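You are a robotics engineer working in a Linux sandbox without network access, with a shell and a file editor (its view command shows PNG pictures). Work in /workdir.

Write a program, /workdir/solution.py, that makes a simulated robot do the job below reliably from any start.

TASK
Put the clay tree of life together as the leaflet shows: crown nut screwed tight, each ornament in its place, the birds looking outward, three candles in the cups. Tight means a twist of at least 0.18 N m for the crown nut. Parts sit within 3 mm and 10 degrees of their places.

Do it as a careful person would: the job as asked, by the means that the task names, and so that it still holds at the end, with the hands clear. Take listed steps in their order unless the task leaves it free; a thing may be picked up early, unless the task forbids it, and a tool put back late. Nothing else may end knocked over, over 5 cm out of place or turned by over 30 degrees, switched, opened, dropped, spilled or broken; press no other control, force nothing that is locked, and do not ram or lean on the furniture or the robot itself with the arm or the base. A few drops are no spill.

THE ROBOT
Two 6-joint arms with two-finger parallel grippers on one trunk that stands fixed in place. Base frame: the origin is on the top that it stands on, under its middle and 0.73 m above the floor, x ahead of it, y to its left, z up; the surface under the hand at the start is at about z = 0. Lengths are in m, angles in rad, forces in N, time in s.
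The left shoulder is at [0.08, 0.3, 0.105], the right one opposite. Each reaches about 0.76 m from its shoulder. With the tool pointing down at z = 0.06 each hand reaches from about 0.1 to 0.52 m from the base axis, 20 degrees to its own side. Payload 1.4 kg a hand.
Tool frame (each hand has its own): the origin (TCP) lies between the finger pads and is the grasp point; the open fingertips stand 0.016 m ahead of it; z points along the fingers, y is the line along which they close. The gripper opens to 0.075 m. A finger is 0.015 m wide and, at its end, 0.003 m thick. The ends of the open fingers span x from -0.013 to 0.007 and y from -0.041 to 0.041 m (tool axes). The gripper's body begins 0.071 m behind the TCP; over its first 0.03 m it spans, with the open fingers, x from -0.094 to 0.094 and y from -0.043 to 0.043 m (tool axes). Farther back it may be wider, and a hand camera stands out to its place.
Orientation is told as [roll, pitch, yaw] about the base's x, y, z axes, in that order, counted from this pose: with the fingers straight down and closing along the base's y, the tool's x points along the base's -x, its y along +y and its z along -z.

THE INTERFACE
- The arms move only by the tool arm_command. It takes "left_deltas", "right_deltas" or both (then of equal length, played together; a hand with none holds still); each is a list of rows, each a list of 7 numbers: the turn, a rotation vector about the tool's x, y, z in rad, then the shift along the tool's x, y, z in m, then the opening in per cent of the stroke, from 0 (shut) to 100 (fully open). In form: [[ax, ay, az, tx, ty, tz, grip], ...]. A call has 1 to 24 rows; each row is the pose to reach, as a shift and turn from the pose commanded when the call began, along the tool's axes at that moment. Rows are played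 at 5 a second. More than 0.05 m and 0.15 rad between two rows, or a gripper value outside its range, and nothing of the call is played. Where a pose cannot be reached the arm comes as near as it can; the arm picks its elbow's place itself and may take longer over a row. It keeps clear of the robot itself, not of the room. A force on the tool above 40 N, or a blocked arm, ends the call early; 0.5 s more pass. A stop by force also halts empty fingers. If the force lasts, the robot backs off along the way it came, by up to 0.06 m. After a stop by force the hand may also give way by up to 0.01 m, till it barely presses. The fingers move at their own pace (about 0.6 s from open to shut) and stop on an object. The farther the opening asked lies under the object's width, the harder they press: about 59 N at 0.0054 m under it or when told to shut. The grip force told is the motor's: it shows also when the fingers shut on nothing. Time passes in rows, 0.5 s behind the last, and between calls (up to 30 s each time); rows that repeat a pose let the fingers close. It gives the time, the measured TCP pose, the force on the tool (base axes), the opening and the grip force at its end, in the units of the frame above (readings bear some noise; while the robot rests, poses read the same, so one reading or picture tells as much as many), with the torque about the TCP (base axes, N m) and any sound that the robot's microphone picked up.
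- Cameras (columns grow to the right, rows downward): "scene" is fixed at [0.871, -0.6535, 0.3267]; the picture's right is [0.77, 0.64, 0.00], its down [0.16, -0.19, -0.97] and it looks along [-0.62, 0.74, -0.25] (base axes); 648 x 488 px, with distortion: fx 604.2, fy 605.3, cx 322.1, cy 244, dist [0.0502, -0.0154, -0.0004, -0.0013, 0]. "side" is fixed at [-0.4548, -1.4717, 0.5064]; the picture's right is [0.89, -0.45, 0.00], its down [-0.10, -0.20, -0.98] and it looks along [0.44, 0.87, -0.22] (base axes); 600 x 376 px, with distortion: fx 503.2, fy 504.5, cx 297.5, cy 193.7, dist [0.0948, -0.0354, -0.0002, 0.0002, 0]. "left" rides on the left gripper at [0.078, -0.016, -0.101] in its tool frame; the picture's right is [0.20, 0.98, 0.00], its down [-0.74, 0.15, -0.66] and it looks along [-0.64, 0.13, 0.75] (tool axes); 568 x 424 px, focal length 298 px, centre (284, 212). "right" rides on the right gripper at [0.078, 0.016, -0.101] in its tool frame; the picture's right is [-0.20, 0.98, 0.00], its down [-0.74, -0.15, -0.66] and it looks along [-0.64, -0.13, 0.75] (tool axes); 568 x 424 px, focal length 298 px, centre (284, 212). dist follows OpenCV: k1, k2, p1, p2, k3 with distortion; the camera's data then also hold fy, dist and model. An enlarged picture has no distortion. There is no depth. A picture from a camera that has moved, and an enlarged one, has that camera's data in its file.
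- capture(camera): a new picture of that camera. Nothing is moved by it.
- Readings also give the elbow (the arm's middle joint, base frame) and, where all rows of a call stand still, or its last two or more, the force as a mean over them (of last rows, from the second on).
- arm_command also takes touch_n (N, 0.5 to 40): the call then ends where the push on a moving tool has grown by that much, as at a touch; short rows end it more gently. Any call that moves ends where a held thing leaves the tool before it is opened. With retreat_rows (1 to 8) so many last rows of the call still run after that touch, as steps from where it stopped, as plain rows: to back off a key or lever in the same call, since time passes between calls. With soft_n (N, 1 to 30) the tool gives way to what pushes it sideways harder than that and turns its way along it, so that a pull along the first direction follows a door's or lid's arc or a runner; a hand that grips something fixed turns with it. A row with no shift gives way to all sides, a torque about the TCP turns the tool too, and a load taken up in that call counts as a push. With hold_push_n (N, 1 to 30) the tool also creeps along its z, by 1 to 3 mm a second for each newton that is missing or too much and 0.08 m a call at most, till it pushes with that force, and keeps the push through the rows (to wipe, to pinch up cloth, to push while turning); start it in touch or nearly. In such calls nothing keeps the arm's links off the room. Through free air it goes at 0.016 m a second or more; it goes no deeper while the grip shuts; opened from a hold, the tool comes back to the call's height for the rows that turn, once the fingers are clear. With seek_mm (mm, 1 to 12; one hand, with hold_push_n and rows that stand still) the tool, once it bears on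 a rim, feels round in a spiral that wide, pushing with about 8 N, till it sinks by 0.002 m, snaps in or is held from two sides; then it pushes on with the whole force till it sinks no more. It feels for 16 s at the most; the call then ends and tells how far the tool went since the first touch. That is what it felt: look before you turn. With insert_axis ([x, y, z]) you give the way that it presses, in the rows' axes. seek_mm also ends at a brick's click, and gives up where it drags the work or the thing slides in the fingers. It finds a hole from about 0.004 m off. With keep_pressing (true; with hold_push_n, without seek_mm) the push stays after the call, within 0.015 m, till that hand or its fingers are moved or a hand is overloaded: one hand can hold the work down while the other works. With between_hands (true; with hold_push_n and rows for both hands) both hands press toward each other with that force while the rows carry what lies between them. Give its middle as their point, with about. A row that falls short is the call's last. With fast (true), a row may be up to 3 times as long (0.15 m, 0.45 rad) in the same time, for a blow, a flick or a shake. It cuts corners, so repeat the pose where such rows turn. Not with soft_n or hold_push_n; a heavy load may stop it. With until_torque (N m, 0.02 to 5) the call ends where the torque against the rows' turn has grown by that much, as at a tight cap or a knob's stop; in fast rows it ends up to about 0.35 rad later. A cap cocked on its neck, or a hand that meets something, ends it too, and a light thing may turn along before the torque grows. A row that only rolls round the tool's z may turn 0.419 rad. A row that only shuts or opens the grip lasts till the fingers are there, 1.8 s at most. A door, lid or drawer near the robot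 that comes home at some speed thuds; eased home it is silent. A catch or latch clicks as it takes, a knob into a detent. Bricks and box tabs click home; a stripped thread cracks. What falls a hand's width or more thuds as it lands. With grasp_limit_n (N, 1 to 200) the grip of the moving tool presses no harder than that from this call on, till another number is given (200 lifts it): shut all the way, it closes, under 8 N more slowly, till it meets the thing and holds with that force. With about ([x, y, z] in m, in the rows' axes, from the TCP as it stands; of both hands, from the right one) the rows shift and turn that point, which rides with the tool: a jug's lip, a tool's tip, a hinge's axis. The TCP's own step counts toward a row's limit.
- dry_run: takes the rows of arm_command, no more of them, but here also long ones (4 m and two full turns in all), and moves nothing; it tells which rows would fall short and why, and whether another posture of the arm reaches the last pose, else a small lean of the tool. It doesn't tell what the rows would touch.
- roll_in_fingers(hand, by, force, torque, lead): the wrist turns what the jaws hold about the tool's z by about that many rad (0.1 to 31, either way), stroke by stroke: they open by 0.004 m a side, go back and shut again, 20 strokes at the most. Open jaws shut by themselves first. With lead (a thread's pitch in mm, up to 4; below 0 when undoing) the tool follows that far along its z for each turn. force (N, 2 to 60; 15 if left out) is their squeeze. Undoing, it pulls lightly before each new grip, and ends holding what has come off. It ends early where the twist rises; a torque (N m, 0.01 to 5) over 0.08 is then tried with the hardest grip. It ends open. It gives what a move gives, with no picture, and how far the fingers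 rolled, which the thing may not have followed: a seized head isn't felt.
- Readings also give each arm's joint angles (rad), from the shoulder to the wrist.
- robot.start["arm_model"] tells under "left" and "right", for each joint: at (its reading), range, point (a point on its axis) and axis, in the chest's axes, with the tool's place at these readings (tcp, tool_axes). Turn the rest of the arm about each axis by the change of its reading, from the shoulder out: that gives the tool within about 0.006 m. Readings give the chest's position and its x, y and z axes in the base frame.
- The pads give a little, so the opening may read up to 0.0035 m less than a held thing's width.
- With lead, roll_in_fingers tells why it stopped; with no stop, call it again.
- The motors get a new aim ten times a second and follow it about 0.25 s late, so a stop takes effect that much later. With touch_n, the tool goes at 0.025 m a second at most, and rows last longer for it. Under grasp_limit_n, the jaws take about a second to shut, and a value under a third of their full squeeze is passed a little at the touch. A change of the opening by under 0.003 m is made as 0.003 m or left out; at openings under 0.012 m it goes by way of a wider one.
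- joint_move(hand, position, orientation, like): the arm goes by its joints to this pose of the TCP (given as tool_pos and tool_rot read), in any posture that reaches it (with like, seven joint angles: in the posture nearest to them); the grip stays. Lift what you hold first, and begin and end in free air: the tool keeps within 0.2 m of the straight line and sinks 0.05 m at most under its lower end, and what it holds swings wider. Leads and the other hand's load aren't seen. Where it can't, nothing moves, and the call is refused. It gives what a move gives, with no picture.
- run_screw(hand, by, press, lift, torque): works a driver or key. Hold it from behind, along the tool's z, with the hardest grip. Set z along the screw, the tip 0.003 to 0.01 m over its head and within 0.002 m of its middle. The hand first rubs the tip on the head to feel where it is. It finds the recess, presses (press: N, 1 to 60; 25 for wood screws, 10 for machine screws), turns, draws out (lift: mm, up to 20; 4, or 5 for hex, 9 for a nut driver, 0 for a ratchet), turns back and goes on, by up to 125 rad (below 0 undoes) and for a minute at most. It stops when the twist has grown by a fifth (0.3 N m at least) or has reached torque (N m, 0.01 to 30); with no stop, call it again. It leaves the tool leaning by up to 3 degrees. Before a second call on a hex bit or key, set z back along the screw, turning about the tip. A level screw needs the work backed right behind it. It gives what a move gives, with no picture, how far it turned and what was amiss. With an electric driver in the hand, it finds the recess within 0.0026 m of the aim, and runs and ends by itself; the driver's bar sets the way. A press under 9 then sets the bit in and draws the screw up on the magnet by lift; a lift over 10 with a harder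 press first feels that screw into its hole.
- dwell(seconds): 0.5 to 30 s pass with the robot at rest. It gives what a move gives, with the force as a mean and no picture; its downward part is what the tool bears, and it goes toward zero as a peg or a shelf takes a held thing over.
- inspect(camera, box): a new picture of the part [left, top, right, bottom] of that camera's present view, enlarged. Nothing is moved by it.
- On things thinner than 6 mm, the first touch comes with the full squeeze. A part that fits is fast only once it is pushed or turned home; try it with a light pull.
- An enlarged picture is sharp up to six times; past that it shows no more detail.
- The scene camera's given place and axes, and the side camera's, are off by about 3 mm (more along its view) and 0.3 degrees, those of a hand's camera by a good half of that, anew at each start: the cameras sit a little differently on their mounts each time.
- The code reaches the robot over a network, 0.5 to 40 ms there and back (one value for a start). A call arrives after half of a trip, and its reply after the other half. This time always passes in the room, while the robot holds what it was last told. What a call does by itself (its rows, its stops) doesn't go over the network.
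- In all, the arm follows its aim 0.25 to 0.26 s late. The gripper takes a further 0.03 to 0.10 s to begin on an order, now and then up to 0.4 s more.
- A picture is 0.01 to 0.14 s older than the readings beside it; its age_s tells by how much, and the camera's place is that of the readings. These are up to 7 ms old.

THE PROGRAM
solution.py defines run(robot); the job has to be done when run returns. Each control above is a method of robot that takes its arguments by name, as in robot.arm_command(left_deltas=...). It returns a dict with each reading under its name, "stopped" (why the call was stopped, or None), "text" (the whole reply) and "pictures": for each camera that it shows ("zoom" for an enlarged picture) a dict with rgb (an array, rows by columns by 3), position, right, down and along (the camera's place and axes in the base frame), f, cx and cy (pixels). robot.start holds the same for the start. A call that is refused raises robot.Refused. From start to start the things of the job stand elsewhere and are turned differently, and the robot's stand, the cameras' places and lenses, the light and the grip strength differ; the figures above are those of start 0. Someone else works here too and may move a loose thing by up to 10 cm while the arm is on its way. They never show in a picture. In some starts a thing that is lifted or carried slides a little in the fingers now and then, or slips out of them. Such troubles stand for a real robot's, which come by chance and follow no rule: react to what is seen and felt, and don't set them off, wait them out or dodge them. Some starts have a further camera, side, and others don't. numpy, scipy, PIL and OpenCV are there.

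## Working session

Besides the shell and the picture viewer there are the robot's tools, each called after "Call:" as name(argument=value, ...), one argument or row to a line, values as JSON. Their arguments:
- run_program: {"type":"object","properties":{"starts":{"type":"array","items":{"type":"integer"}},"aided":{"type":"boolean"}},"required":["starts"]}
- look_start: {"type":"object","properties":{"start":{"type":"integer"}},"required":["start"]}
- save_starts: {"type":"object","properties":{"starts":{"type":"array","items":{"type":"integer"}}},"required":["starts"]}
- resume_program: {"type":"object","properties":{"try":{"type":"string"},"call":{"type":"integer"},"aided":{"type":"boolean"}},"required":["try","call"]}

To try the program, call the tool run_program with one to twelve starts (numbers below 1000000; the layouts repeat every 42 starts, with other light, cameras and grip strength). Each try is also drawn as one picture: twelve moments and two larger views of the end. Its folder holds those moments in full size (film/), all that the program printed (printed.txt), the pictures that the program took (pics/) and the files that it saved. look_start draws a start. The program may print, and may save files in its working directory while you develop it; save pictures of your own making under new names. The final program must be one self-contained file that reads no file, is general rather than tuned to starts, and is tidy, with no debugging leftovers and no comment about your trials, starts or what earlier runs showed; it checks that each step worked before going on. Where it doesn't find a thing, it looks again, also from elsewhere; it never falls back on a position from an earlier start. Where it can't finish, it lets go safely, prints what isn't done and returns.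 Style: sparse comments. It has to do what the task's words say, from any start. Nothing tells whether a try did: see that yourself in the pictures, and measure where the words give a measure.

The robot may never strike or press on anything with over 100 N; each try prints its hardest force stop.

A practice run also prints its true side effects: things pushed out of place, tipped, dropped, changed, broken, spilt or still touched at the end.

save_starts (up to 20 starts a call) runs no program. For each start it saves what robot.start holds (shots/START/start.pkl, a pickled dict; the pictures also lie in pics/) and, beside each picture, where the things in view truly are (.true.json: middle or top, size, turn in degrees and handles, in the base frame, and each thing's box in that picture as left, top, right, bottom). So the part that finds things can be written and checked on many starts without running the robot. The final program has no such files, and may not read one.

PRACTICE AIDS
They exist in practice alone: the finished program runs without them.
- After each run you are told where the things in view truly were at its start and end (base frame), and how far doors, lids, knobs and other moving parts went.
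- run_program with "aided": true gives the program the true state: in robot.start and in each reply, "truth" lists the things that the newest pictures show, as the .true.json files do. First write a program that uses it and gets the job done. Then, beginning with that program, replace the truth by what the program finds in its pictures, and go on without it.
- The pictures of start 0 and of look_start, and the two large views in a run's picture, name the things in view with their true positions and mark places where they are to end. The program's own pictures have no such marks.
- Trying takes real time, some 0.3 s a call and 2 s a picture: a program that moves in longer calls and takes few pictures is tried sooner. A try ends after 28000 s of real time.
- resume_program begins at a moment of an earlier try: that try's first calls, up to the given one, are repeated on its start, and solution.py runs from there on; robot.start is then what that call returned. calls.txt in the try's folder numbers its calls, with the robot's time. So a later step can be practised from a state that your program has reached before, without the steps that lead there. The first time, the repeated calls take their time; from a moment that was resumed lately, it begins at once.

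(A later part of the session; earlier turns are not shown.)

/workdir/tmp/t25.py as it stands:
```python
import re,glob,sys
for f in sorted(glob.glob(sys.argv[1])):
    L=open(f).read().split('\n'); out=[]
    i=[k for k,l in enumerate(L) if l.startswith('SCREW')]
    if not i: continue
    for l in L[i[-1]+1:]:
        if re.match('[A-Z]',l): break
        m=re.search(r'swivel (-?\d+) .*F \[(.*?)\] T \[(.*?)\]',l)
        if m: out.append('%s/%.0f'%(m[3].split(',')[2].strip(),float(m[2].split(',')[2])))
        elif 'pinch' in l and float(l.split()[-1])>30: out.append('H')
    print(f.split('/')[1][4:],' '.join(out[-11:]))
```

Call:
run_program(
  starts=[557,600,643,686,729,773,817,860,903],
)

```text
start 557: the program ran to its end; ended at 1379 s after 993 calls; force stops 0; side effects: none; picture: runs/045_start557/film.png
truly, at the start (base frame, m): tree foot middle [0.31, -0.065, 0.075], turned -2.0 degrees; long bough middle [0.491, 0.147, 0.031], turned -91.0 degrees; trunk bead middle [0.409, -0.327, 0.018], turned -160.0 degrees; short bough middle [0.475, -0.283, 0.021], turned -96.0 degrees; clay cactus middle [0.16, 0.012, 0.026], turned -116.0 degrees; clay pomegranate middle [0.636, 0.157, 0.02], turned -155.0 degrees; clay flower middle [0.155, 0.202, 0.016], turned -52.0 degrees; clay bird middle [0.429, 0.2, 0.007], turned -88.0 degrees; clay bird middle [0.198, 0.199, 0.007], turned 101.0 degrees; clay flower middle [0.132, 0.09, 0.016], turned 101.0 degrees; clay cactus middle [0.432, 0.082, 0.026], turned -74.0 degrees; clay pomegranate middle [0.451, -0.041, 0.02], turned 23.0 degrees; purple candle middle [0.387, -0.392, 0.034], turned 142.0 degrees; purple candle middle [0.465, -0.395, 0.034], turned -176.0 degrees; purple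 candle middle [0.328, -0.182, 0.034], turned -85.0 degrees; crown nut middle [0.188, -0.106, 0.017], turned 134.0 degrees
truly, at the end (base frame, m): tree foot middle [0.296, -0.04, 0.075], turned 55.0 degrees; long bough middle [0.296, -0.04, 0.081], turned -125.0 degrees; trunk bead middle [0.295, -0.04, 0.094], turned -107.0 degrees; short bough middle [0.296, -0.039, 0.133], turned 55.0 degrees; clay cactus middle [0.35, -0.035, 0.047], turned 175.0 degrees; clay pomegranate middle [0.242, -0.046, 0.041], turned -174.0 degrees; clay flower middle [0.244, -0.113, 0.085], turned -20.0 degrees; clay bird middle [0.323, 0.0, 0.163], turned 54.0 degrees; clay bird middle [0.268, -0.079, 0.163], turned -126.0 degrees; clay flower middle [0.347, 0.034, 0.085], turned 39.0 degrees; clay cactus middle [0.308, -0.093, 0.047], turned -3.0 degrees; clay pomegranate middle [0.283, 0.013, 0.041], turned 65.0 degrees; purple candle middle [0.373, 0.07, 0.122], turned -163.0 degrees; purple candle middle [0.217, -0.151, 0.122], turned -98.0 degrees; purple candle middle [0.296, -0.04, 0.19], turned -79.0 degrees; crown nut middle [0.296, -0.04, 0.155], turned 60.0 degrees
The tree of life is put together.
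[call 993 t 1379 real 2528] pics 405

start 600: the program ran to its end; ended at 1406 s after 955 calls; force stops 0; side effects: none; picture: runs/045_start600/film.png
truly, at the start (base frame, m): tree foot middle [0.329, 0.024, 0.075], turned -86.0 degrees; long bough middle [0.471, 0.308, 0.031], turned -85.0 degrees; trunk bead middle [0.392, -0.269, 0.018], turned -40.0 degrees; short bough middle [0.478, -0.112, 0.021], turned -96.0 degrees; clay cactus middle [0.395, 0.345, 0.026], turned -70.0 degrees; clay pomegranate middle [0.156, 0.324, 0.02], turned -146.0 degrees; clay flower middle [0.5, 0.04, 0.016], turned -86.0 degrees; clay bird middle [0.214, 0.42, 0.007], turned -45.0 degrees; clay bird middle [0.371, 0.491, 0.007], turned -112.0 degrees; clay flower middle [0.165, 0.221, 0.016], turned -71.0 degrees; clay cactus middle [0.19, 0.115, 0.026], turned 180.0 degrees; clay pomegranate middle [0.388, 0.167, 0.02], turned -165.0 degrees; purple candle middle [0.493, -0.329, 0.034], turned -176.0 degrees; purple candle middle [0.349, -0.092, 0.034], turned 37.0 degrees; purple candle middle [0.16, -0.113, 0.034], turned 84.0 degrees; crown nut middle [0.445, 0.066, 0.017], turned -129.0 degrees
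truly, at the end (base frame, m): tree foot middle [0.334, 0.024, 0.075], turned -101.0 degrees; long bough middle [0.333, 0.025, 0.081], turned -102.0 degrees; trunk bead middle [0.334, 0.024, 0.094], turned 4.0 degrees; short bough middle [0.334, 0.024, 0.133], turned -102.0 degrees; clay cactus middle [0.367, -0.019, 0.047], turned -116.0 degrees; clay pomegranate middle [0.286, -0.003, 0.041], turned -40.0 degrees; clay flower middle [0.316, -0.063, 0.085], turned -115.0 degrees; clay bird middle [0.344, 0.072, 0.163], turned 78.0 degrees; clay bird middle [0.324, -0.023, 0.163], turned -101.0 degrees; clay flower middle [0.351, 0.113, 0.085], turned 93.0 degrees; clay cactus middle [0.382, 0.052, 0.047], turned -85.0 degrees; clay pomegranate middle [0.3, 0.068, 0.041], turned 142.0 degrees; purple candle middle [0.306, -0.107, 0.122], turned -143.0 degrees; purple candle middle [0.333, 0.025, 0.19], turned 94.0 degrees; purple candle middle [0.36, 0.157, 0.122], turned 148.0 degrees; crown nut middle [0.334, 0.024, 0.155], turned -126.0 degrees
pink flower: the pink flower is not where it was
The tree of life is put together.
[call 955 t 1406 real 2721] pics 402

start 643: the program ran to its end; ended at 1508 s after 1042 calls; force stops 0; side effects: none; picture: runs/045_start643/film.png
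truly, at the start (base frame, m): tree foot middle [0.341, -0.344, 0.075], turned -103.0 degrees; long bough middle [0.463, 0.021, 0.031], turned 87.0 degrees; trunk bead middle [0.09, -0.574, 0.018], turned 141.0 degrees; short bough middle [0.491, -0.468, 0.021], turned -103.0 degrees; clay cactus middle [0.111, 0.106, 0.026], turned 8.0 degrees; clay pomegranate middle [0.166, -0.077, 0.02], turned -77.0 degrees; clay flower middle [0.143, -0.143, 0.016], turned 40.0 degrees; clay bird middle [0.382, 0.012, 0.007], turned 25.0 degrees; clay bird middle [0.389, -0.071, 0.007], turned 87.0 degrees; clay flower middle [0.192, 0.038, 0.016], turned 88.0 degrees; clay cactus middle [0.084, -0.095, 0.026], turned 179.0 degrees; clay pomegranate middle [0.123, -0.023, 0.02], turned 166.0 degrees; purple candle middle [0.419, -0.493, 0.034], turned -108.0 degrees; purple candle middle [0.431, -0.208, 0.034], turned 46.0 degrees; purple candle middle [0.208, -0.623, 0.034], turned 170.0 degrees; crown nut middle [0.489, -0.233, 0.017], turned -128.0 degrees
truly, at the end (base frame, m): tree foot middle [0.335, -0.241, 0.075], turned -140.0 degrees; long bough middle [0.335, -0.241, 0.081], turned 43.0 degrees; trunk bead middle [0.334, -0.241, 0.094], turned -107.0 degrees; short bough middle [0.334, -0.241, 0.133], turned 39.0 degrees; clay cactus middle [0.388, -0.249, 0.047], turned -50.0 degrees; clay pomegranate middle [0.336, -0.187, 0.041], turned -67.0 degrees; clay flower middle [0.269, -0.302, 0.085], turned 58.0 degrees; clay bird middle [0.371, -0.211, 0.163], turned 39.0 degrees; clay bird middle [0.297, -0.272, 0.163], turned -142.0 degrees; clay flower middle [0.401, -0.18, 0.085], turned 40.0 degrees; clay cactus middle [0.333, -0.296, 0.047], turned 115.0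 degrees; clay pomegranate middle [0.28, -0.233, 0.041], turned -7.0 degrees; purple candle middle [0.433, -0.149, 0.122], turned -64.0 degrees; purple candle middle [0.334, -0.241, 0.19], turned 44.0 degrees; purple candle middle [0.235, -0.333, 0.122], turned -157.0 degrees; crown nut middle [0.335, -0.241, 0.155], turned 133.0 degrees
The tree of life is put together.
[call 1042 t 1508 real 2585] pics 415

start 686: the program ran to its end; ended at 1230 s after 873 calls; force stops 0; side effects: none; picture: runs/045_start686/film.png
truly, at the start (base frame, m): tree foot middle [0.304, 0.052, 0.075], turned -92.0 degrees; long bough middle [0.486, 0.198, 0.031], turned 94.0 degrees; trunk bead middle [0.433, -0.33, 0.018], turned -95.0 degrees; short bough middle [0.443, -0.192, 0.021], turned -80.0 degrees; clay cactus middle [0.271, 0.424, 0.026], turned 7.0 degrees; clay pomegranate middle [0.218, 0.201, 0.02], turned 120.0 degrees; clay flower middle [0.414, 0.239, 0.016], turned 88.0 degrees; clay bird middle [0.468, 0.102, 0.011], turned 178.0 degrees; clay bird middle [0.201, 0.234, 0.007], turned 142.0 degrees; clay flower middle [0.344, 0.434, 0.016], turned -133.0 degrees; clay cactus middle [0.482, -0.036, 0.026], turned -118.0 degrees; clay pomegranate middle [0.152, 0.028, 0.02], turned -88.0 degrees; purple candle middle [0.174, -0.157, 0.034], turned -147.0 degrees; purple candle middle [0.322, -0.141, 0.034], turned -81.0 degrees; purple candle middle [0.473, -0.095, 0.034], turned -35.0 degrees; crown nut middle [0.08, 0.038, 0.017], turned -24.0 degrees
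truly, at the end (base frame, m): tree foot middle [0.302, 0.061, 0.075], turned -109.0 degrees; long bough middle [0.301, 0.062, 0.081], turned 71.0 degrees; trunk bead middle [0.301, 0.061, 0.094], turned -38.0 degrees; short bough middle [0.302, 0.062, 0.133], turned -110.0 degrees; clay cactus middle [0.353, 0.082, 0.047], turned -94.0 degrees; clay pomegranate middle [0.252, 0.041, 0.041], turned 11.0 degrees; clay flower middle [0.272, -0.022, 0.085], turned -35.0 degrees; clay bird middle [0.319, 0.107, 0.163], turned 70.0 degrees; clay bird middle [0.286, 0.016, 0.163], turned -110.0 degrees; clay flower middle [0.331, 0.147, 0.085], turned 101.0 degrees; clay cactus middle [0.329, 0.014, 0.047], turned -24.0 degrees; clay pomegranate middle [0.276, 0.109, 0.041], turned -60.0 degrees; purple candle middle [0.302, 0.062, 0.19], turned -126.0 degrees; purple candle middle [0.346, 0.19, 0.122], turned -74.0 degrees; purple candle middle [0.257, -0.066, 0.122], turned 6.0 degrees; crown nut middle [0.302, 0.061, 0.155], turned 22.0 degrees
The tree of life is put together.
[call 873 t 1230 real 2306] pics 367

start 729: the program ran to its end; ended at 1392 s after 911 calls; force stops 0; side effects: none; picture: runs/045_start729/film.png
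truly, at the start (base frame, m): tree foot middle [0.325, 0.073, 0.075], turned -167.0 degrees; long bough middle [0.476, 0.395, 0.031], turned -90.0 degrees; trunk bead middle [0.428, 0.208, 0.018], turned 174.0 degrees; short bough middle [0.442, -0.289, 0.021], turned -113.0 degrees; clay cactus middle [0.154, 0.325, 0.026], turned -65.0 degrees; clay pomegranate middle [0.152, 0.193, 0.02], turned 39.0 degrees; clay flower middle [0.423, 0.378, 0.016], turned -31.0 degrees; clay bird middle [0.526, 0.067, 0.007], turned -147.0 degrees; clay bird middle [0.363, 0.563, 0.007], turned -179.0 degrees; clay flower middle [0.158, 0.046, 0.016], turned -51.0 degrees; clay cactus middle [0.246, 0.192, 0.026], turned 1.0 degrees; clay pomegranate middle [0.117, 0.479, 0.02], turned -18.0 degrees; purple candle middle [0.491, -0.09, 0.034], turned -99.0 degrees; purple candle middle [0.25, -0.301, 0.034], turned -86.0 degrees; purple candle middle [0.359, -0.041, 0.034], turned -177.0 degrees; crown nut middle [0.212, -0.072, 0.017], turned 161.0 degrees
truly, at the end (base frame, m): tree foot middle [0.275, 0.038, 0.075], turned -114.0 degrees; long bough middle [0.274, 0.039, 0.081], turned 68.0 degrees; trunk bead middle [0.275, 0.039, 0.094], turned 111.0 degrees; short bough middle [0.274, 0.038, 0.133], turned -114.0 degrees; clay cactus middle [0.298, -0.011, 0.047], turned -98.0 degrees; clay pomegranate middle [0.251, 0.088, 0.041], turned -150.0 degrees; clay flower middle [0.241, -0.045, 0.085], turned -142.0 degrees; clay bird middle [0.294, 0.082, 0.163], turned 66.0 degrees; clay bird middle [0.254, -0.005, 0.163], turned -114.0 degrees; clay flower middle [0.309, 0.122, 0.085], turned -98.0 degrees; clay cactus middle [0.326, 0.055, 0.047], turned 22.0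 degrees; clay pomegranate middle [0.223, 0.021, 0.041], turned 97.0 degrees; purple candle middle [0.223, -0.087, 0.122], turned -61.0 degrees; purple candle middle [0.326, 0.163, 0.122], turned -50.0 degrees; purple candle middle [0.275, 0.038, 0.19], turned -176.0 degrees; crown nut middle [0.275, 0.038, 0.155], turned 55.0 degrees
The tree of life is put together.
[call 911 t 1392 real 2458] pics 377

start 773: the program ran to its end; ended at 1401 s after 967 calls; force stops 0; side effects: none; picture: runs/045_start773/film.png
truly, at the start (base frame, m): tree foot middle [0.337, -0.204, 0.075], turned -82.0 degrees; long bough middle [0.456, 0.207, 0.031], turned -105.0 degrees; trunk bead middle [0.187, -0.265, 0.018], turned 59.0 degrees; short bough middle [0.452, -0.405, 0.021], turned 177.0 degrees; clay cactus middle [0.084, 0.092, 0.026], turned -165.0 degrees; clay pomegranate middle [0.085, -0.016, 0.02], turned 129.0 degrees; clay flower middle [0.173, -0.064, 0.016], turned -102.0 degrees; clay bird middle [0.145, -0.084, 0.007], turned -94.0 degrees; clay bird middle [0.421, -0.073, 0.007], turned 98.0 degrees; clay flower middle [0.353, 0.248, 0.016], turned 135.0 degrees; clay cactus middle [0.439, -0.013, 0.026], turned -88.0 degrees; clay pomegranate middle [0.559, 0.08, 0.02], turned 55.0 degrees; purple candle middle [0.241, -0.462, 0.034], turned 78.0 degrees; purple candle middle [0.132, -0.416, 0.034], turned 178.0 degrees; purple candle middle [0.373, -0.472, 0.034], turned -151.0 degrees; crown nut middle [0.396, -0.52, 0.017], turned -20.0 degrees
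truly, at the end (base frame, m): tree foot middle [0.363, -0.142, 0.075], turned -132.0 degrees; long bough middle [0.363, -0.142, 0.081], turned -128.0 degrees; trunk bead middle [0.362, -0.143, 0.094], turned 14.0 degrees; short bough middle [0.362, -0.142, 0.133], turned -132.0 degrees; clay cactus middle [0.369, -0.197, 0.047], turned 153.0 degrees; clay pomegranate middle [0.356, -0.088, 0.041], turned -103.0 degrees; clay flower middle [0.308, -0.214, 0.085], turned -112.0 degrees; clay bird middle [0.395, -0.107, 0.163], turned 47.0 degrees; clay bird middle [0.33, -0.178, 0.163], turned -132.0 degrees; clay flower middle [0.418, -0.071, 0.085], turned 35.0 degrees; clay cactus middle [0.418, -0.144, 0.047], turned -148.0 degrees; clay pomegranate middle [0.308, -0.142, 0.041], turned 96.0 degrees; purple candle middle [0.363, -0.143, 0.19], turned 156.0 degrees; purple candle middle [0.28, -0.249, 0.122], turned -92.0 degrees; purple candle middle [0.445, -0.036, 0.122], turned -140.0 degrees; crown nut middle [0.363, -0.142, 0.155], turned -97.0 degrees
long bough: the long bough cannot be turned
long bough: the long bough cannot be turned
bead: the arm was stopped
The tree of life is put together.
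[call 967 t 1402 real 2378] pics 398

start 817: the program ran to its end; ended at 1411 s after 920 calls; force stops 0; side effects: none; picture: runs/045_start817/film.png
truly, at the start (base frame, m): tree foot middle [0.308, -0.092, 0.075], turned -98.0 degrees; long bough middle [0.474, 0.188, 0.031], turned -87.0 degrees; trunk bead middle [0.472, -0.204, 0.018], turned -66.0 degrees; short bough middle [0.451, -0.392, 0.021], turned -9.0 degrees; clay cactus middle [0.142, 0.25, 0.026], turned -21.0 degrees; clay pomegranate middle [0.206, 0.319, 0.02], turned 102.0 degrees; clay flower middle [0.167, 0.058, 0.016], turned -73.0 degrees; clay bird middle [0.407, -0.086, 0.007], turned -84.0 degrees; clay bird middle [0.235, 0.0, 0.007], turned 26.0 degrees; clay flower middle [0.402, 0.264, 0.016], turned -3.0 degrees; clay cactus middle [0.384, 0.358, 0.026], turned -35.0 degrees; clay pomegranate middle [0.399, 0.216, 0.02], turned 84.0 degrees; purple candle middle [0.199, -0.104, 0.034], turned -4.0 degrees; purple candle middle [0.204, -0.329, 0.034], turned 82.0 degrees; purple candle middle [0.361, -0.222, 0.034], turned 79.0 degrees; crown nut middle [0.166, -0.214, 0.017], turned -167.0 degrees
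truly, at the end (base frame, m): tree foot middle [0.311, -0.086, 0.075], turned -125.0 degrees; long bough middle [0.311, -0.086, 0.081], turned -126.0 degrees; trunk bead middle [0.31, -0.086, 0.094], turned -39.0 degrees; short bough middle [0.31, -0.086, 0.133], turned 55.0 degrees; clay cactus middle [0.324, -0.138, 0.047], turned -95.0 degrees; clay pomegranate middle [0.298, -0.033, 0.041], turned -155.0 degrees; clay flower middle [0.259, -0.16, 0.085], turned -110.0 degrees; clay bird middle [0.338, -0.047, 0.163], turned 55.0 degrees; clay bird middle [0.283, -0.126, 0.163], turned -125.0 degrees; clay flower middle [0.363, -0.013, 0.085], turned -111.0 degrees; clay cactus middle [0.365, -0.08, 0.047], turned -176.0 degrees; clay pomegranate middle [0.257, -0.091, 0.041], turned 68.0 degrees; purple candle middle [0.39, 0.023, 0.122], turned 30.0 degrees; purple candle middle [0.232, -0.196, 0.122], turned -168.0 degrees; purple candle middle [0.31, -0.086, 0.19], turned 114.0 degrees; crown nut middle [0.311, -0.086, 0.155], turned -174.0 degrees
The tree of life is put together.
[call 920 t 1411 real 2535] pics 369

start 860: the program ran to its end; ended at 1699 s after 1078 calls; force stops 0; side effects: none; picture: runs/045_start860/film.png
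truly, at the start (base frame, m): tree foot middle [0.205, 0.049, 0.075], turned -121.0 degrees; long bough middle [0.492, 0.361, 0.031], turned 94.0 degrees; trunk bead middle [0.444, 0.103, 0.018], turned -5.0 degrees; short bough middle [0.443, -0.226, 0.021], turned 147.0 degrees; clay cactus middle [0.114, 0.389, 0.026], turned -81.0 degrees; clay pomegranate middle [0.288, 0.202, 0.02], turned -80.0 degrees; clay flower middle [0.202, 0.235, 0.016], turned -27.0 degrees; clay bird middle [0.387, 0.188, 0.007], turned 120.0 degrees; clay bird middle [0.42, 0.408, 0.007], turned -136.0 degrees; clay flower middle [0.208, 0.484, 0.016], turned -174.0 degrees; clay cactus middle [0.436, 0.566, 0.026], turned -171.0 degrees; clay pomegranate middle [0.372, 0.035, 0.02], turned 151.0 degrees; purple candle middle [0.246, -0.129, 0.034], turned 49.0 degrees; purple candle middle [0.244, -0.263, 0.034], turned 33.0 degrees; purple candle middle [0.175, -0.212, 0.034], turned -175.0 degrees; crown nut middle [0.429, 0.296, 0.017], turned 38.0 degrees
truly, at the end (base frame, m): tree foot middle [0.253, -0.008, 0.075], turned -111.0 degrees; long bough middle [0.252, -0.008, 0.081], turned -111.0 degrees; trunk bead middle [0.253, -0.006, 0.094], turned -82.0 degrees; short bough middle [0.252, -0.007, 0.133], turned -112.0 degrees; clay cactus middle [0.278, -0.056, 0.047], turned -67.0 degrees; clay pomegranate middle [0.202, -0.027, 0.041], turned -109.0 degrees; clay flower middle [0.22, -0.092, 0.085], turned -34.0 degrees; clay bird middle [0.271, 0.038, 0.163], turned 68.0 degrees; clay bird middle [0.235, -0.052, 0.163], turned -112.0 degrees; clay flower middle [0.284, 0.076, 0.085], turned 83.0 degrees; clay cactus middle [0.303, 0.011, 0.047], turned 54.0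 degrees; clay pomegranate middle [0.227, 0.041, 0.041], turned 126.0 degrees; purple candle middle [0.252, -0.008, 0.19], turned 81.0 degrees; purple candle middle [0.204, -0.134, 0.122], turned 34.0 degrees; purple candle middle [0.3, 0.119, 0.122], turned -163.0 degrees; crown nut middle [0.253, -0.008, 0.155], turned -62.0 degrees
back right cactus: the arm was stopped
back right cactus: the arm was stopped
The tree of life is put together.
[call 1078 t 1699 real 2645] pics 442

start 903: the program ran to its end; ended at 1495 s after 998 calls; force stops 0; side effects: none; picture: runs/045_start903/film.png
truly, at the start (base frame, m): tree foot middle [0.295, -0.389, 0.075], turned 50.0 degrees; long bough middle [0.557, -0.035, 0.031], turned 156.0 degrees; trunk bead middle [0.212, -0.583, 0.018], turned 43.0 degrees; short bough middle [0.435, -0.611, 0.021], turned 152.0 degrees; clay cactus middle [0.48, -0.12, 0.012], turned 102.0 degrees; clay pomegranate middle [0.198, -0.226, 0.02], turned 39.0 degrees; clay flower middle [0.176, -0.055, 0.016], turned 64.0 degrees; clay bird middle [0.161, -0.2, 0.007], turned -174.0 degrees; clay bird middle [0.173, -0.034, 0.007], turned 88.0 degrees; clay flower middle [0.441, -0.459, 0.016], turned -128.0 degrees; clay cactus middle [0.11, -0.11, 0.026], turned 72.0 degrees; clay pomegranate middle [0.483, -0.276, 0.02], turned -101.0 degrees; purple candle middle [0.432, -0.708, 0.034], turned 144.0 degrees; purple candle middle [0.486, -0.53, 0.034], turned 72.0 degrees; purple candle middle [0.23, -0.661, 0.034], turned 58.0 degrees; crown nut middle [0.142, -0.622, 0.017], turned 154.0 degrees
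truly, at the end (base frame, m): tree foot middle [0.338, -0.334, 0.075], turned 89.0 degrees; long bough middle [0.337, -0.334, 0.081], turned -92.0 degrees; trunk bead middle [0.337, -0.333, 0.094], turned 45.0 degrees; short bough middle [0.338, -0.333, 0.133], turned 89.0 degrees; clay cactus middle [0.379, -0.37, 0.047], turned -154.0 degrees; clay pomegranate middle [0.298, -0.297, 0.041], turned 144.0 degrees; clay flower middle [0.335, -0.423, 0.085], turned -76.0 degrees; clay bird middle [0.338, -0.285, 0.163], turned 88.0 degrees; clay bird middle [0.337, -0.381, 0.163], turned -90.0 degrees; clay flower middle [0.34, -0.244, 0.085], turned -106.0 degrees; clay cactus middle [0.38, -0.298, 0.047], turned 29.0 degrees; clay pomegranate middle [0.296, -0.368, 0.041], turned -115.0 degrees; purple candle middle [0.334, -0.468, 0.122], turned -168.0 degrees; purple candle middle [0.341, -0.198, 0.122], turned 123.0 degrees; purple candle middle [0.338, -0.333, 0.19], turned 108.0 degrees; crown nut middle [0.338, -0.334, 0.155], turned -168.0 degrees
The tree of life is put together.
[call 998 t 1495 real 2749] pics 408
```

```bash
cd /workdir && python tmp/t25.py 'runs/045_*/log.txt'; for s in 773 860; do echo == $s; grep -n "^[A-Z]\|carry\|!!\|stand " runs/045_start$s/log.txt | cut -c1-230 | grep -B3 -A3 "!!" ; done; grep -h "!!" runs/045_start{557,600,643,686,729,817,903}/log.txt | cut -c1-200
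```

```text
start557 0.03/0 0.07/0 0.08/-0 0.1/2 0.17/0 0.2/1 0.21/4 H 0.38/7 0.47/3 0.49/4
start600 0.05/2 0.07/3 0.11/3 0.12/2 0.1/0 0.2/0 0.17/0 H 0.29/3 0.47/4 0.44/2
start643 0.06/0 0.08/-0 0.08/-0 0.12/0 0.21/-1 0.11/-2 H 0.29/3 0.44/2 0.46/2 0.52/6
start686 0.05/0 0.06/1 0.06/0 0.1/1 0.14/1 0.16/5 H 0.22/9 0.11/8 0.32/3 0.54/5
start729 0.05/3 0.07/2 0.15/2 0.2/2 0.24/4 0.25/4 0.17/4 H 0.38/3 0.42/2 0.38/1
start773 0.02/2 0.03/0 0.1/1 0.1/0 0.19/-0 0.16/4 H 0.39/7 0.49/6 0.48/3 0.49/4
start817 0.04/1 0.06/-0 0.08/0 0.13/1 0.19/-1 0.25/5 H 0.13/9 0.45/4 0.42/3 0.43/4
start860 0.06/1 0.06/2 0.08/1 0.08/1 0.16/-0 0.23/5 H 0.37/8 0.39/6 0.55/5 0.46/2
start903 0.02/-0 0.1/0 0.11/6 0.19/7 0.05/4 H 0.29/6 0.38/4 0.25/4 0.49/4 0.59/7
== 773
342:FILL orange flower [call 388 t 575 real 851]
343:  carry orange flower [179.5 -60.1  17.7] tilt 0 right cost 0.89 w 29.500000000000004 in part 20 on table 20 -> orange flower [ 350.6 -233.    69. ] [call 388 t 575 real 851]
372:STRAIGHTEN long bough [call 415 t 609 real 910]
373:  !! TROUBLE NoWay the long bough cannot be turned ['work', 'straighten', 'face', 'best_stroke'] [call 415 t 609 real 910]
374:RECOVER long bough [call 415 t 609 real 910]
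383:STRAIGHTEN long bough [call 427 t 634 real 935]
384:  !! TROUBLE NoWay the long bough cannot be turned ['work', 'straighten', 'face', 'best_stroke'] [call 427 t 634 real 935]
385:RECOVER long bough [call 427 t 634 real 935]
394:FILL bead [call 438 t 651 real 956]
395:  carry bead [ 191.6 -261.8   18. ] tilt 0 right cost 2.1 w 34.0 in part 20 on table 20 -> bead [ 367.6 -143.9   76.3] [call 438 t 651 real 957]
396:   !! REACH 439 right hand out of reach, approached as far as the arm can: row 7 (row 7: the arm would meet the robot's body; short by 0.008 m and 0.035 rad)
397:  !! TROUBLE Trouble the arm was stopped ['take', '__enter__', 'hand_at', 'visit', 'travel', 'follow_up'] [call 439 t 653 real 959]
398:RECOVER bead [call 439 t 653 real 959]
403:FILL bead [call 448 t 664 real 975]
404:  carry bead [ 191.6 -261.8   18. ] tilt 0 right cost 2.43 w 34.0 in part 20 on table 20 -> bead [ 367.6 -143.9   76.3] [call 448 t 664 real 975]
--
499:SCREW crown nut [call 540 t 776 real 1147]
745:FILL teal bird [call 729 t 1092 real 1922]
746:  carry teal bird [149.5 -86.8   7.2] tilt 90 left cost 7.39 w 24.0 in part 90 on table 0 -> free spot [198.6 171.    7.2] [call 729 t 1092 real 1926]
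758:   !! STOP 746 stopped in row 5 (left hand): the force on the tool changed by as much as was asked; the commanded pose now lies on the row's line, as far along as the tool got
763:FILL teal bird [call 754 t 1125 real 1962]
764:  carry teal bird [188.2 150.7   7.2] tilt 90 left cost 3.08 w 8.6 in part 83 on table 10 -> teal bird [ 399.9 -102.2  138.7] [call 754 t 1125 real 1963]
808:STRAIGHTEN teal bird [call 797 t 1170 real 2039]
== 860
180:  carry cactus [436.1 572.6  27.1] tilt 0 left cost 2.14 w 24.5 in part 40 on table 40 -> back left cactus [291.4  32.7  21.6] [call 379 t 688 real 839]
213:FILL back right cactus [call 410 t 728 real 906]
214:  carry cactus [113.4 392.1  27.1] tilt 0 left cost 3.67 w 24.5 in part 20 on table 20 -> back right cactus [291.7 -39.3  21.6] [call 410 t 728 real 906]
217:   !! REACH 417 left hand out of reach, approached as far as the arm can: row 2 (row 2: the arm would meet the robot's body; short by 0.006 m and 0.0 rad)
219:  !! TROUBLE Trouble the arm was stopped ['carry', 'take', '__enter__', 'hand_at', 'follow_up'] [call 418 t 743 real 922]
220:RECOVER back right cactus [call 420 t 745 real 925]
224:FILL back right cactus [call 427 t 755 real 935]
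225:  carry cactus [114.8 393.   27.1] tilt 0 left cost 6.17 w 24.5 in part 0 on table 0 -> back right cactus [291.7 -39.3  21.6] [call 427 t 755 real 940]
227:   !! REACH 431 left hand out of reach, approached as far as the arm can: row 2 (row 2: the arm would meet the robot's body; short by 0.009 m and 0.017 rad)
229:  !! TROUBLE Trouble the arm was stopped ['carry', 'take', '__enter__', 'hand_at', 'follow_up'] [call 432 t 767 real 950]
230:RECOVER back right cactus [call 434 t 769 real 951]
234:FILL back right cactus [call 441 t 778 real 961]
235:  carry cactus [116.1 392.1  27.1] tilt 0 left cost 6.57 w 24.5 in part 30 on table 30 -> back right cactus [291.7 -39.3  21.6] [call 441 t 778 real 971]
  !! TROUBLE Trouble the teal bird does not go in ['fill', 'carry', 'insert'] [call 738 t 1046 real 1980]
  !! TROUBLE Trouble the pink flower is not where it was ['carry', 'take', '__enter__', 'hand_at', 'locate'] [call 280 t 422 real 666]
   !! STOP 152 stopped in row 5 (right hand): the force on the tool changed by as much as was asked; the commanded pose now lies on the row's line, as far along as the tool got
  !! TROUBLE Trouble the teal bird does not go in ['fill', 'carry', 'insert'] [call 786 t 1148 real 2068]
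   !! STOP 848 stopped in row 5 (right hand): the force on the tool changed by as much as was asked; the commanded pose now lies on the row's line, as far along as the tool got
    !! SLID 8.5
   !! STOP 314 stopped in row 5 (left hand): the force on the tool changed by as much as was asked; the commanded pose now lies on the row's line, as far along as the tool got
   !! STOP 702 stopped in row 4 (left hand): the force on the tool changed by as much as was asked; the commanded pose now lies on the row's line, as far along as the tool got
    !! SLID 13.1
```

```bash
cd /workdir && sed -n 1,120p runs/045_start860/log.txt | grep -v "calib\|learn foot\|locate\|fit_load\|bear" | cut -c1-170 | head -90
```

```text
BEGIN foot [call 2 t 0 real 6]
      disc 0.18 [600.  16.   0.]
      disc 0.0 [ 552. -432.    0.]
      disc 0.88 [200.  40.   0.]
      disc 0.27 [216.  32.   0.]
      disc 0.88 [192.  48.   0.]
      disc 0.24 [208.  56.   0.]
    find_foot [call 17 t 27 real 31]
      disc 0.91 [200.  56.   0.]
      disc 0.91 [200.  56.   0.]
       spot_foot foot 1 0.79 deg [ 0. -0. -0.] mm [ 0.  -0.1 -0.3] d1 c23
    learn_both [call 23 t 39 real 42]
   board [150. 211. 260.] 0.37 [548. 141.   0.] -1.8
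   board [ 60. 115.  20.] 0.81 [306. 368.   0.] -0.2
   board [30. 85. 20.] 0.84 [ 311. -162.    0.] 0.7
    search [call 55 t 117 real 120]
      15 rec1 bead 0.94 [443.8 108.5  18. ] tilt 1 low -0.1
      16 rec1 pomegranate 0.89 [372.3  39.1  21.2] tilt 0 low -0.9
      17 rec1 pomegranate 0.87 [372.8  39.4  21.6] tilt 149 low -0.3
      18 rec1 teal bird 0.74 [385.  195.5   7.7] tilt 90 low 0.5
      19 rec2 bead 0.93 [443.7 107.2  20.7] tilt 0 low 2.6
      20 rec2 teal bird 0.76 [386.1 194.5   8.3] tilt 89 low 1.0
      21 rec1 long bough 0.27 [488.3 336.2  31.3] tilt 3 low -0.8
      22 rec1 long bough 0.63 [491.7 364.3  31.8] tilt 0 low 0.4
      23 rec1 pomegranate 0.94 [290.1 203.7  21.5] tilt 0 low -0.5
      24 rec1 short bough 0.80 [ 444.8 -223.2   21.3] tilt 0 low 0.5
      25 rec1 short bough 0.81 [ 444.9 -223.2   21.3] tilt 0 low 0.5
      26 rec1 cactus 0.18 [ 428.7 -208.    14.7] tilt 66 low 0.1
      27 rec1 candle 0.95 [ 247.2 -262.2   34.1] tilt 0 low 0.0
      28 rec2 pomegranate 0.92 [373.   38.2  17.8] tilt 0 low -4.3
      29 rec2 short bough 0.85 [ 445.  -223.7   22.2] tilt 0 low 1.5
      30 rec2 short bough 0.85 [ 445.1 -223.6   22.2] tilt 0 low 1.5
      31 rec2 candle 0.95 [ 246.6 -261.4   35.2] tilt 0 low 1.1
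      32 rec1 candle 0.94 [ 175.2 -211.1   34.1] tilt 0 low 0.0
      33 rec1 candle 0.92 [ 246.3 -127.3   34.1] tilt 0 low 0.0
      34 rec2 long bough 0.68 [491.7 366.   32.3] tilt 0 low 0.8
      35 rec2 long bough 0.64 [491.7 366.   32.3] tilt 0 low 0.9
      36 rec1 crown nut 0.92 [430.2 301.6  17. ] tilt 0 low 0.0
      37 rec1 cactus 0.90 [434.9 572.6  27. ] tilt 0 low -0.1
      38 rec1 yellow bird 0.85 [417.  409.2  13.9] tilt 91 low 6.3
      39 rec2 crown nut 0.91 [430.5 301.1  19.1] tilt 0 low 2.0
      40 rec2 cactus 0.90 [436.1 572.6  26.2] tilt 0 low -0.9
      41 rec2 yellow bird 0.86 [417.4 410.1   9.8] tilt 90 low 2.6
      42 rec1 orange flower 0.27 [261.8 646.6  16. ] tilt 92 low 0.2
      43 rec2 candle 0.95 [ 177.  -209.4   35.5] tilt 0 low 1.5
      44 rec2 candle 0.88 [ 247.2 -125.9   35.8] tilt 0 low 1.8
      45 rec2 pomegranate 0.91 [289.7 204.9  22. ] tilt 0 low -0.1
      46 rec1 orange flower 0.90 [201.8 238.4  18.1] tilt 1 low 0.4
      47 rec1 pink flower 0.95 [206.9 487.9  18.2] tilt 1 low 0.5
      48 rec1 orange flower 0.25 [247.7 637.7  10.8] tilt 58 low -0.2
      49 rec2 orange flower 0.93 [203.5 238.1  19. ] tilt 0 low 1.2
      50 rec2 pink flower 0.92 [206.6 488.   19.6] tilt 1 low 1.9
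   searched: missing ['cactus'] unsure [] [call 183 t 329 real 404]
   board [150. 211. 260.] 0.53 [546. 144.   0.] -1.4
   board [ 60. 115.  20.] 0.86 [307. 369.   0.] 0.2
   board [30. 85. 20.] 0.96 [ 313. -162.    0.] 0.2
STAND_FOOT foot [call 183 t 329 real 420]
  stand [207.4  52.1  -0. ] -121 -> [252.   0.  -0.] -90
FILL foot [call 183 t 329 real 426]
  carry foot [207.4  52.1  74.5] tilt 0 right cost 0.56 w 5.6 in part 20 on table 20 -> foot [252.   0.  -0.] [call 183 t 329 real 428]
    pinch 5.6 -> 5.8 50.7
    set_down [call 195 t 366 real 464]
    search [call 203 t 375 real 479]
      59 rec1 cactus 0.90 [113.4 392.1  27. ] tilt 0 low -0.1
   searched: missing [] unsure ['cactus'] [call 299 t 566 real 678]
STAND_FOOT foot [call 299 t 566 real 678]
    learn_both [call 299 t 566 real 678]
STAND_FOOT foot [call 319 t 619 real 732]
FILL front left pomegranate [call 319 t 619 real 732]
  carry pomegranate [373.   38.2  22.1] tilt 0 left cost 1.05 w 28.0 in part 40 on table 40 -> front left pomegranate [209.4  32.4  21.6] [call 319 t 619 real 733]
```

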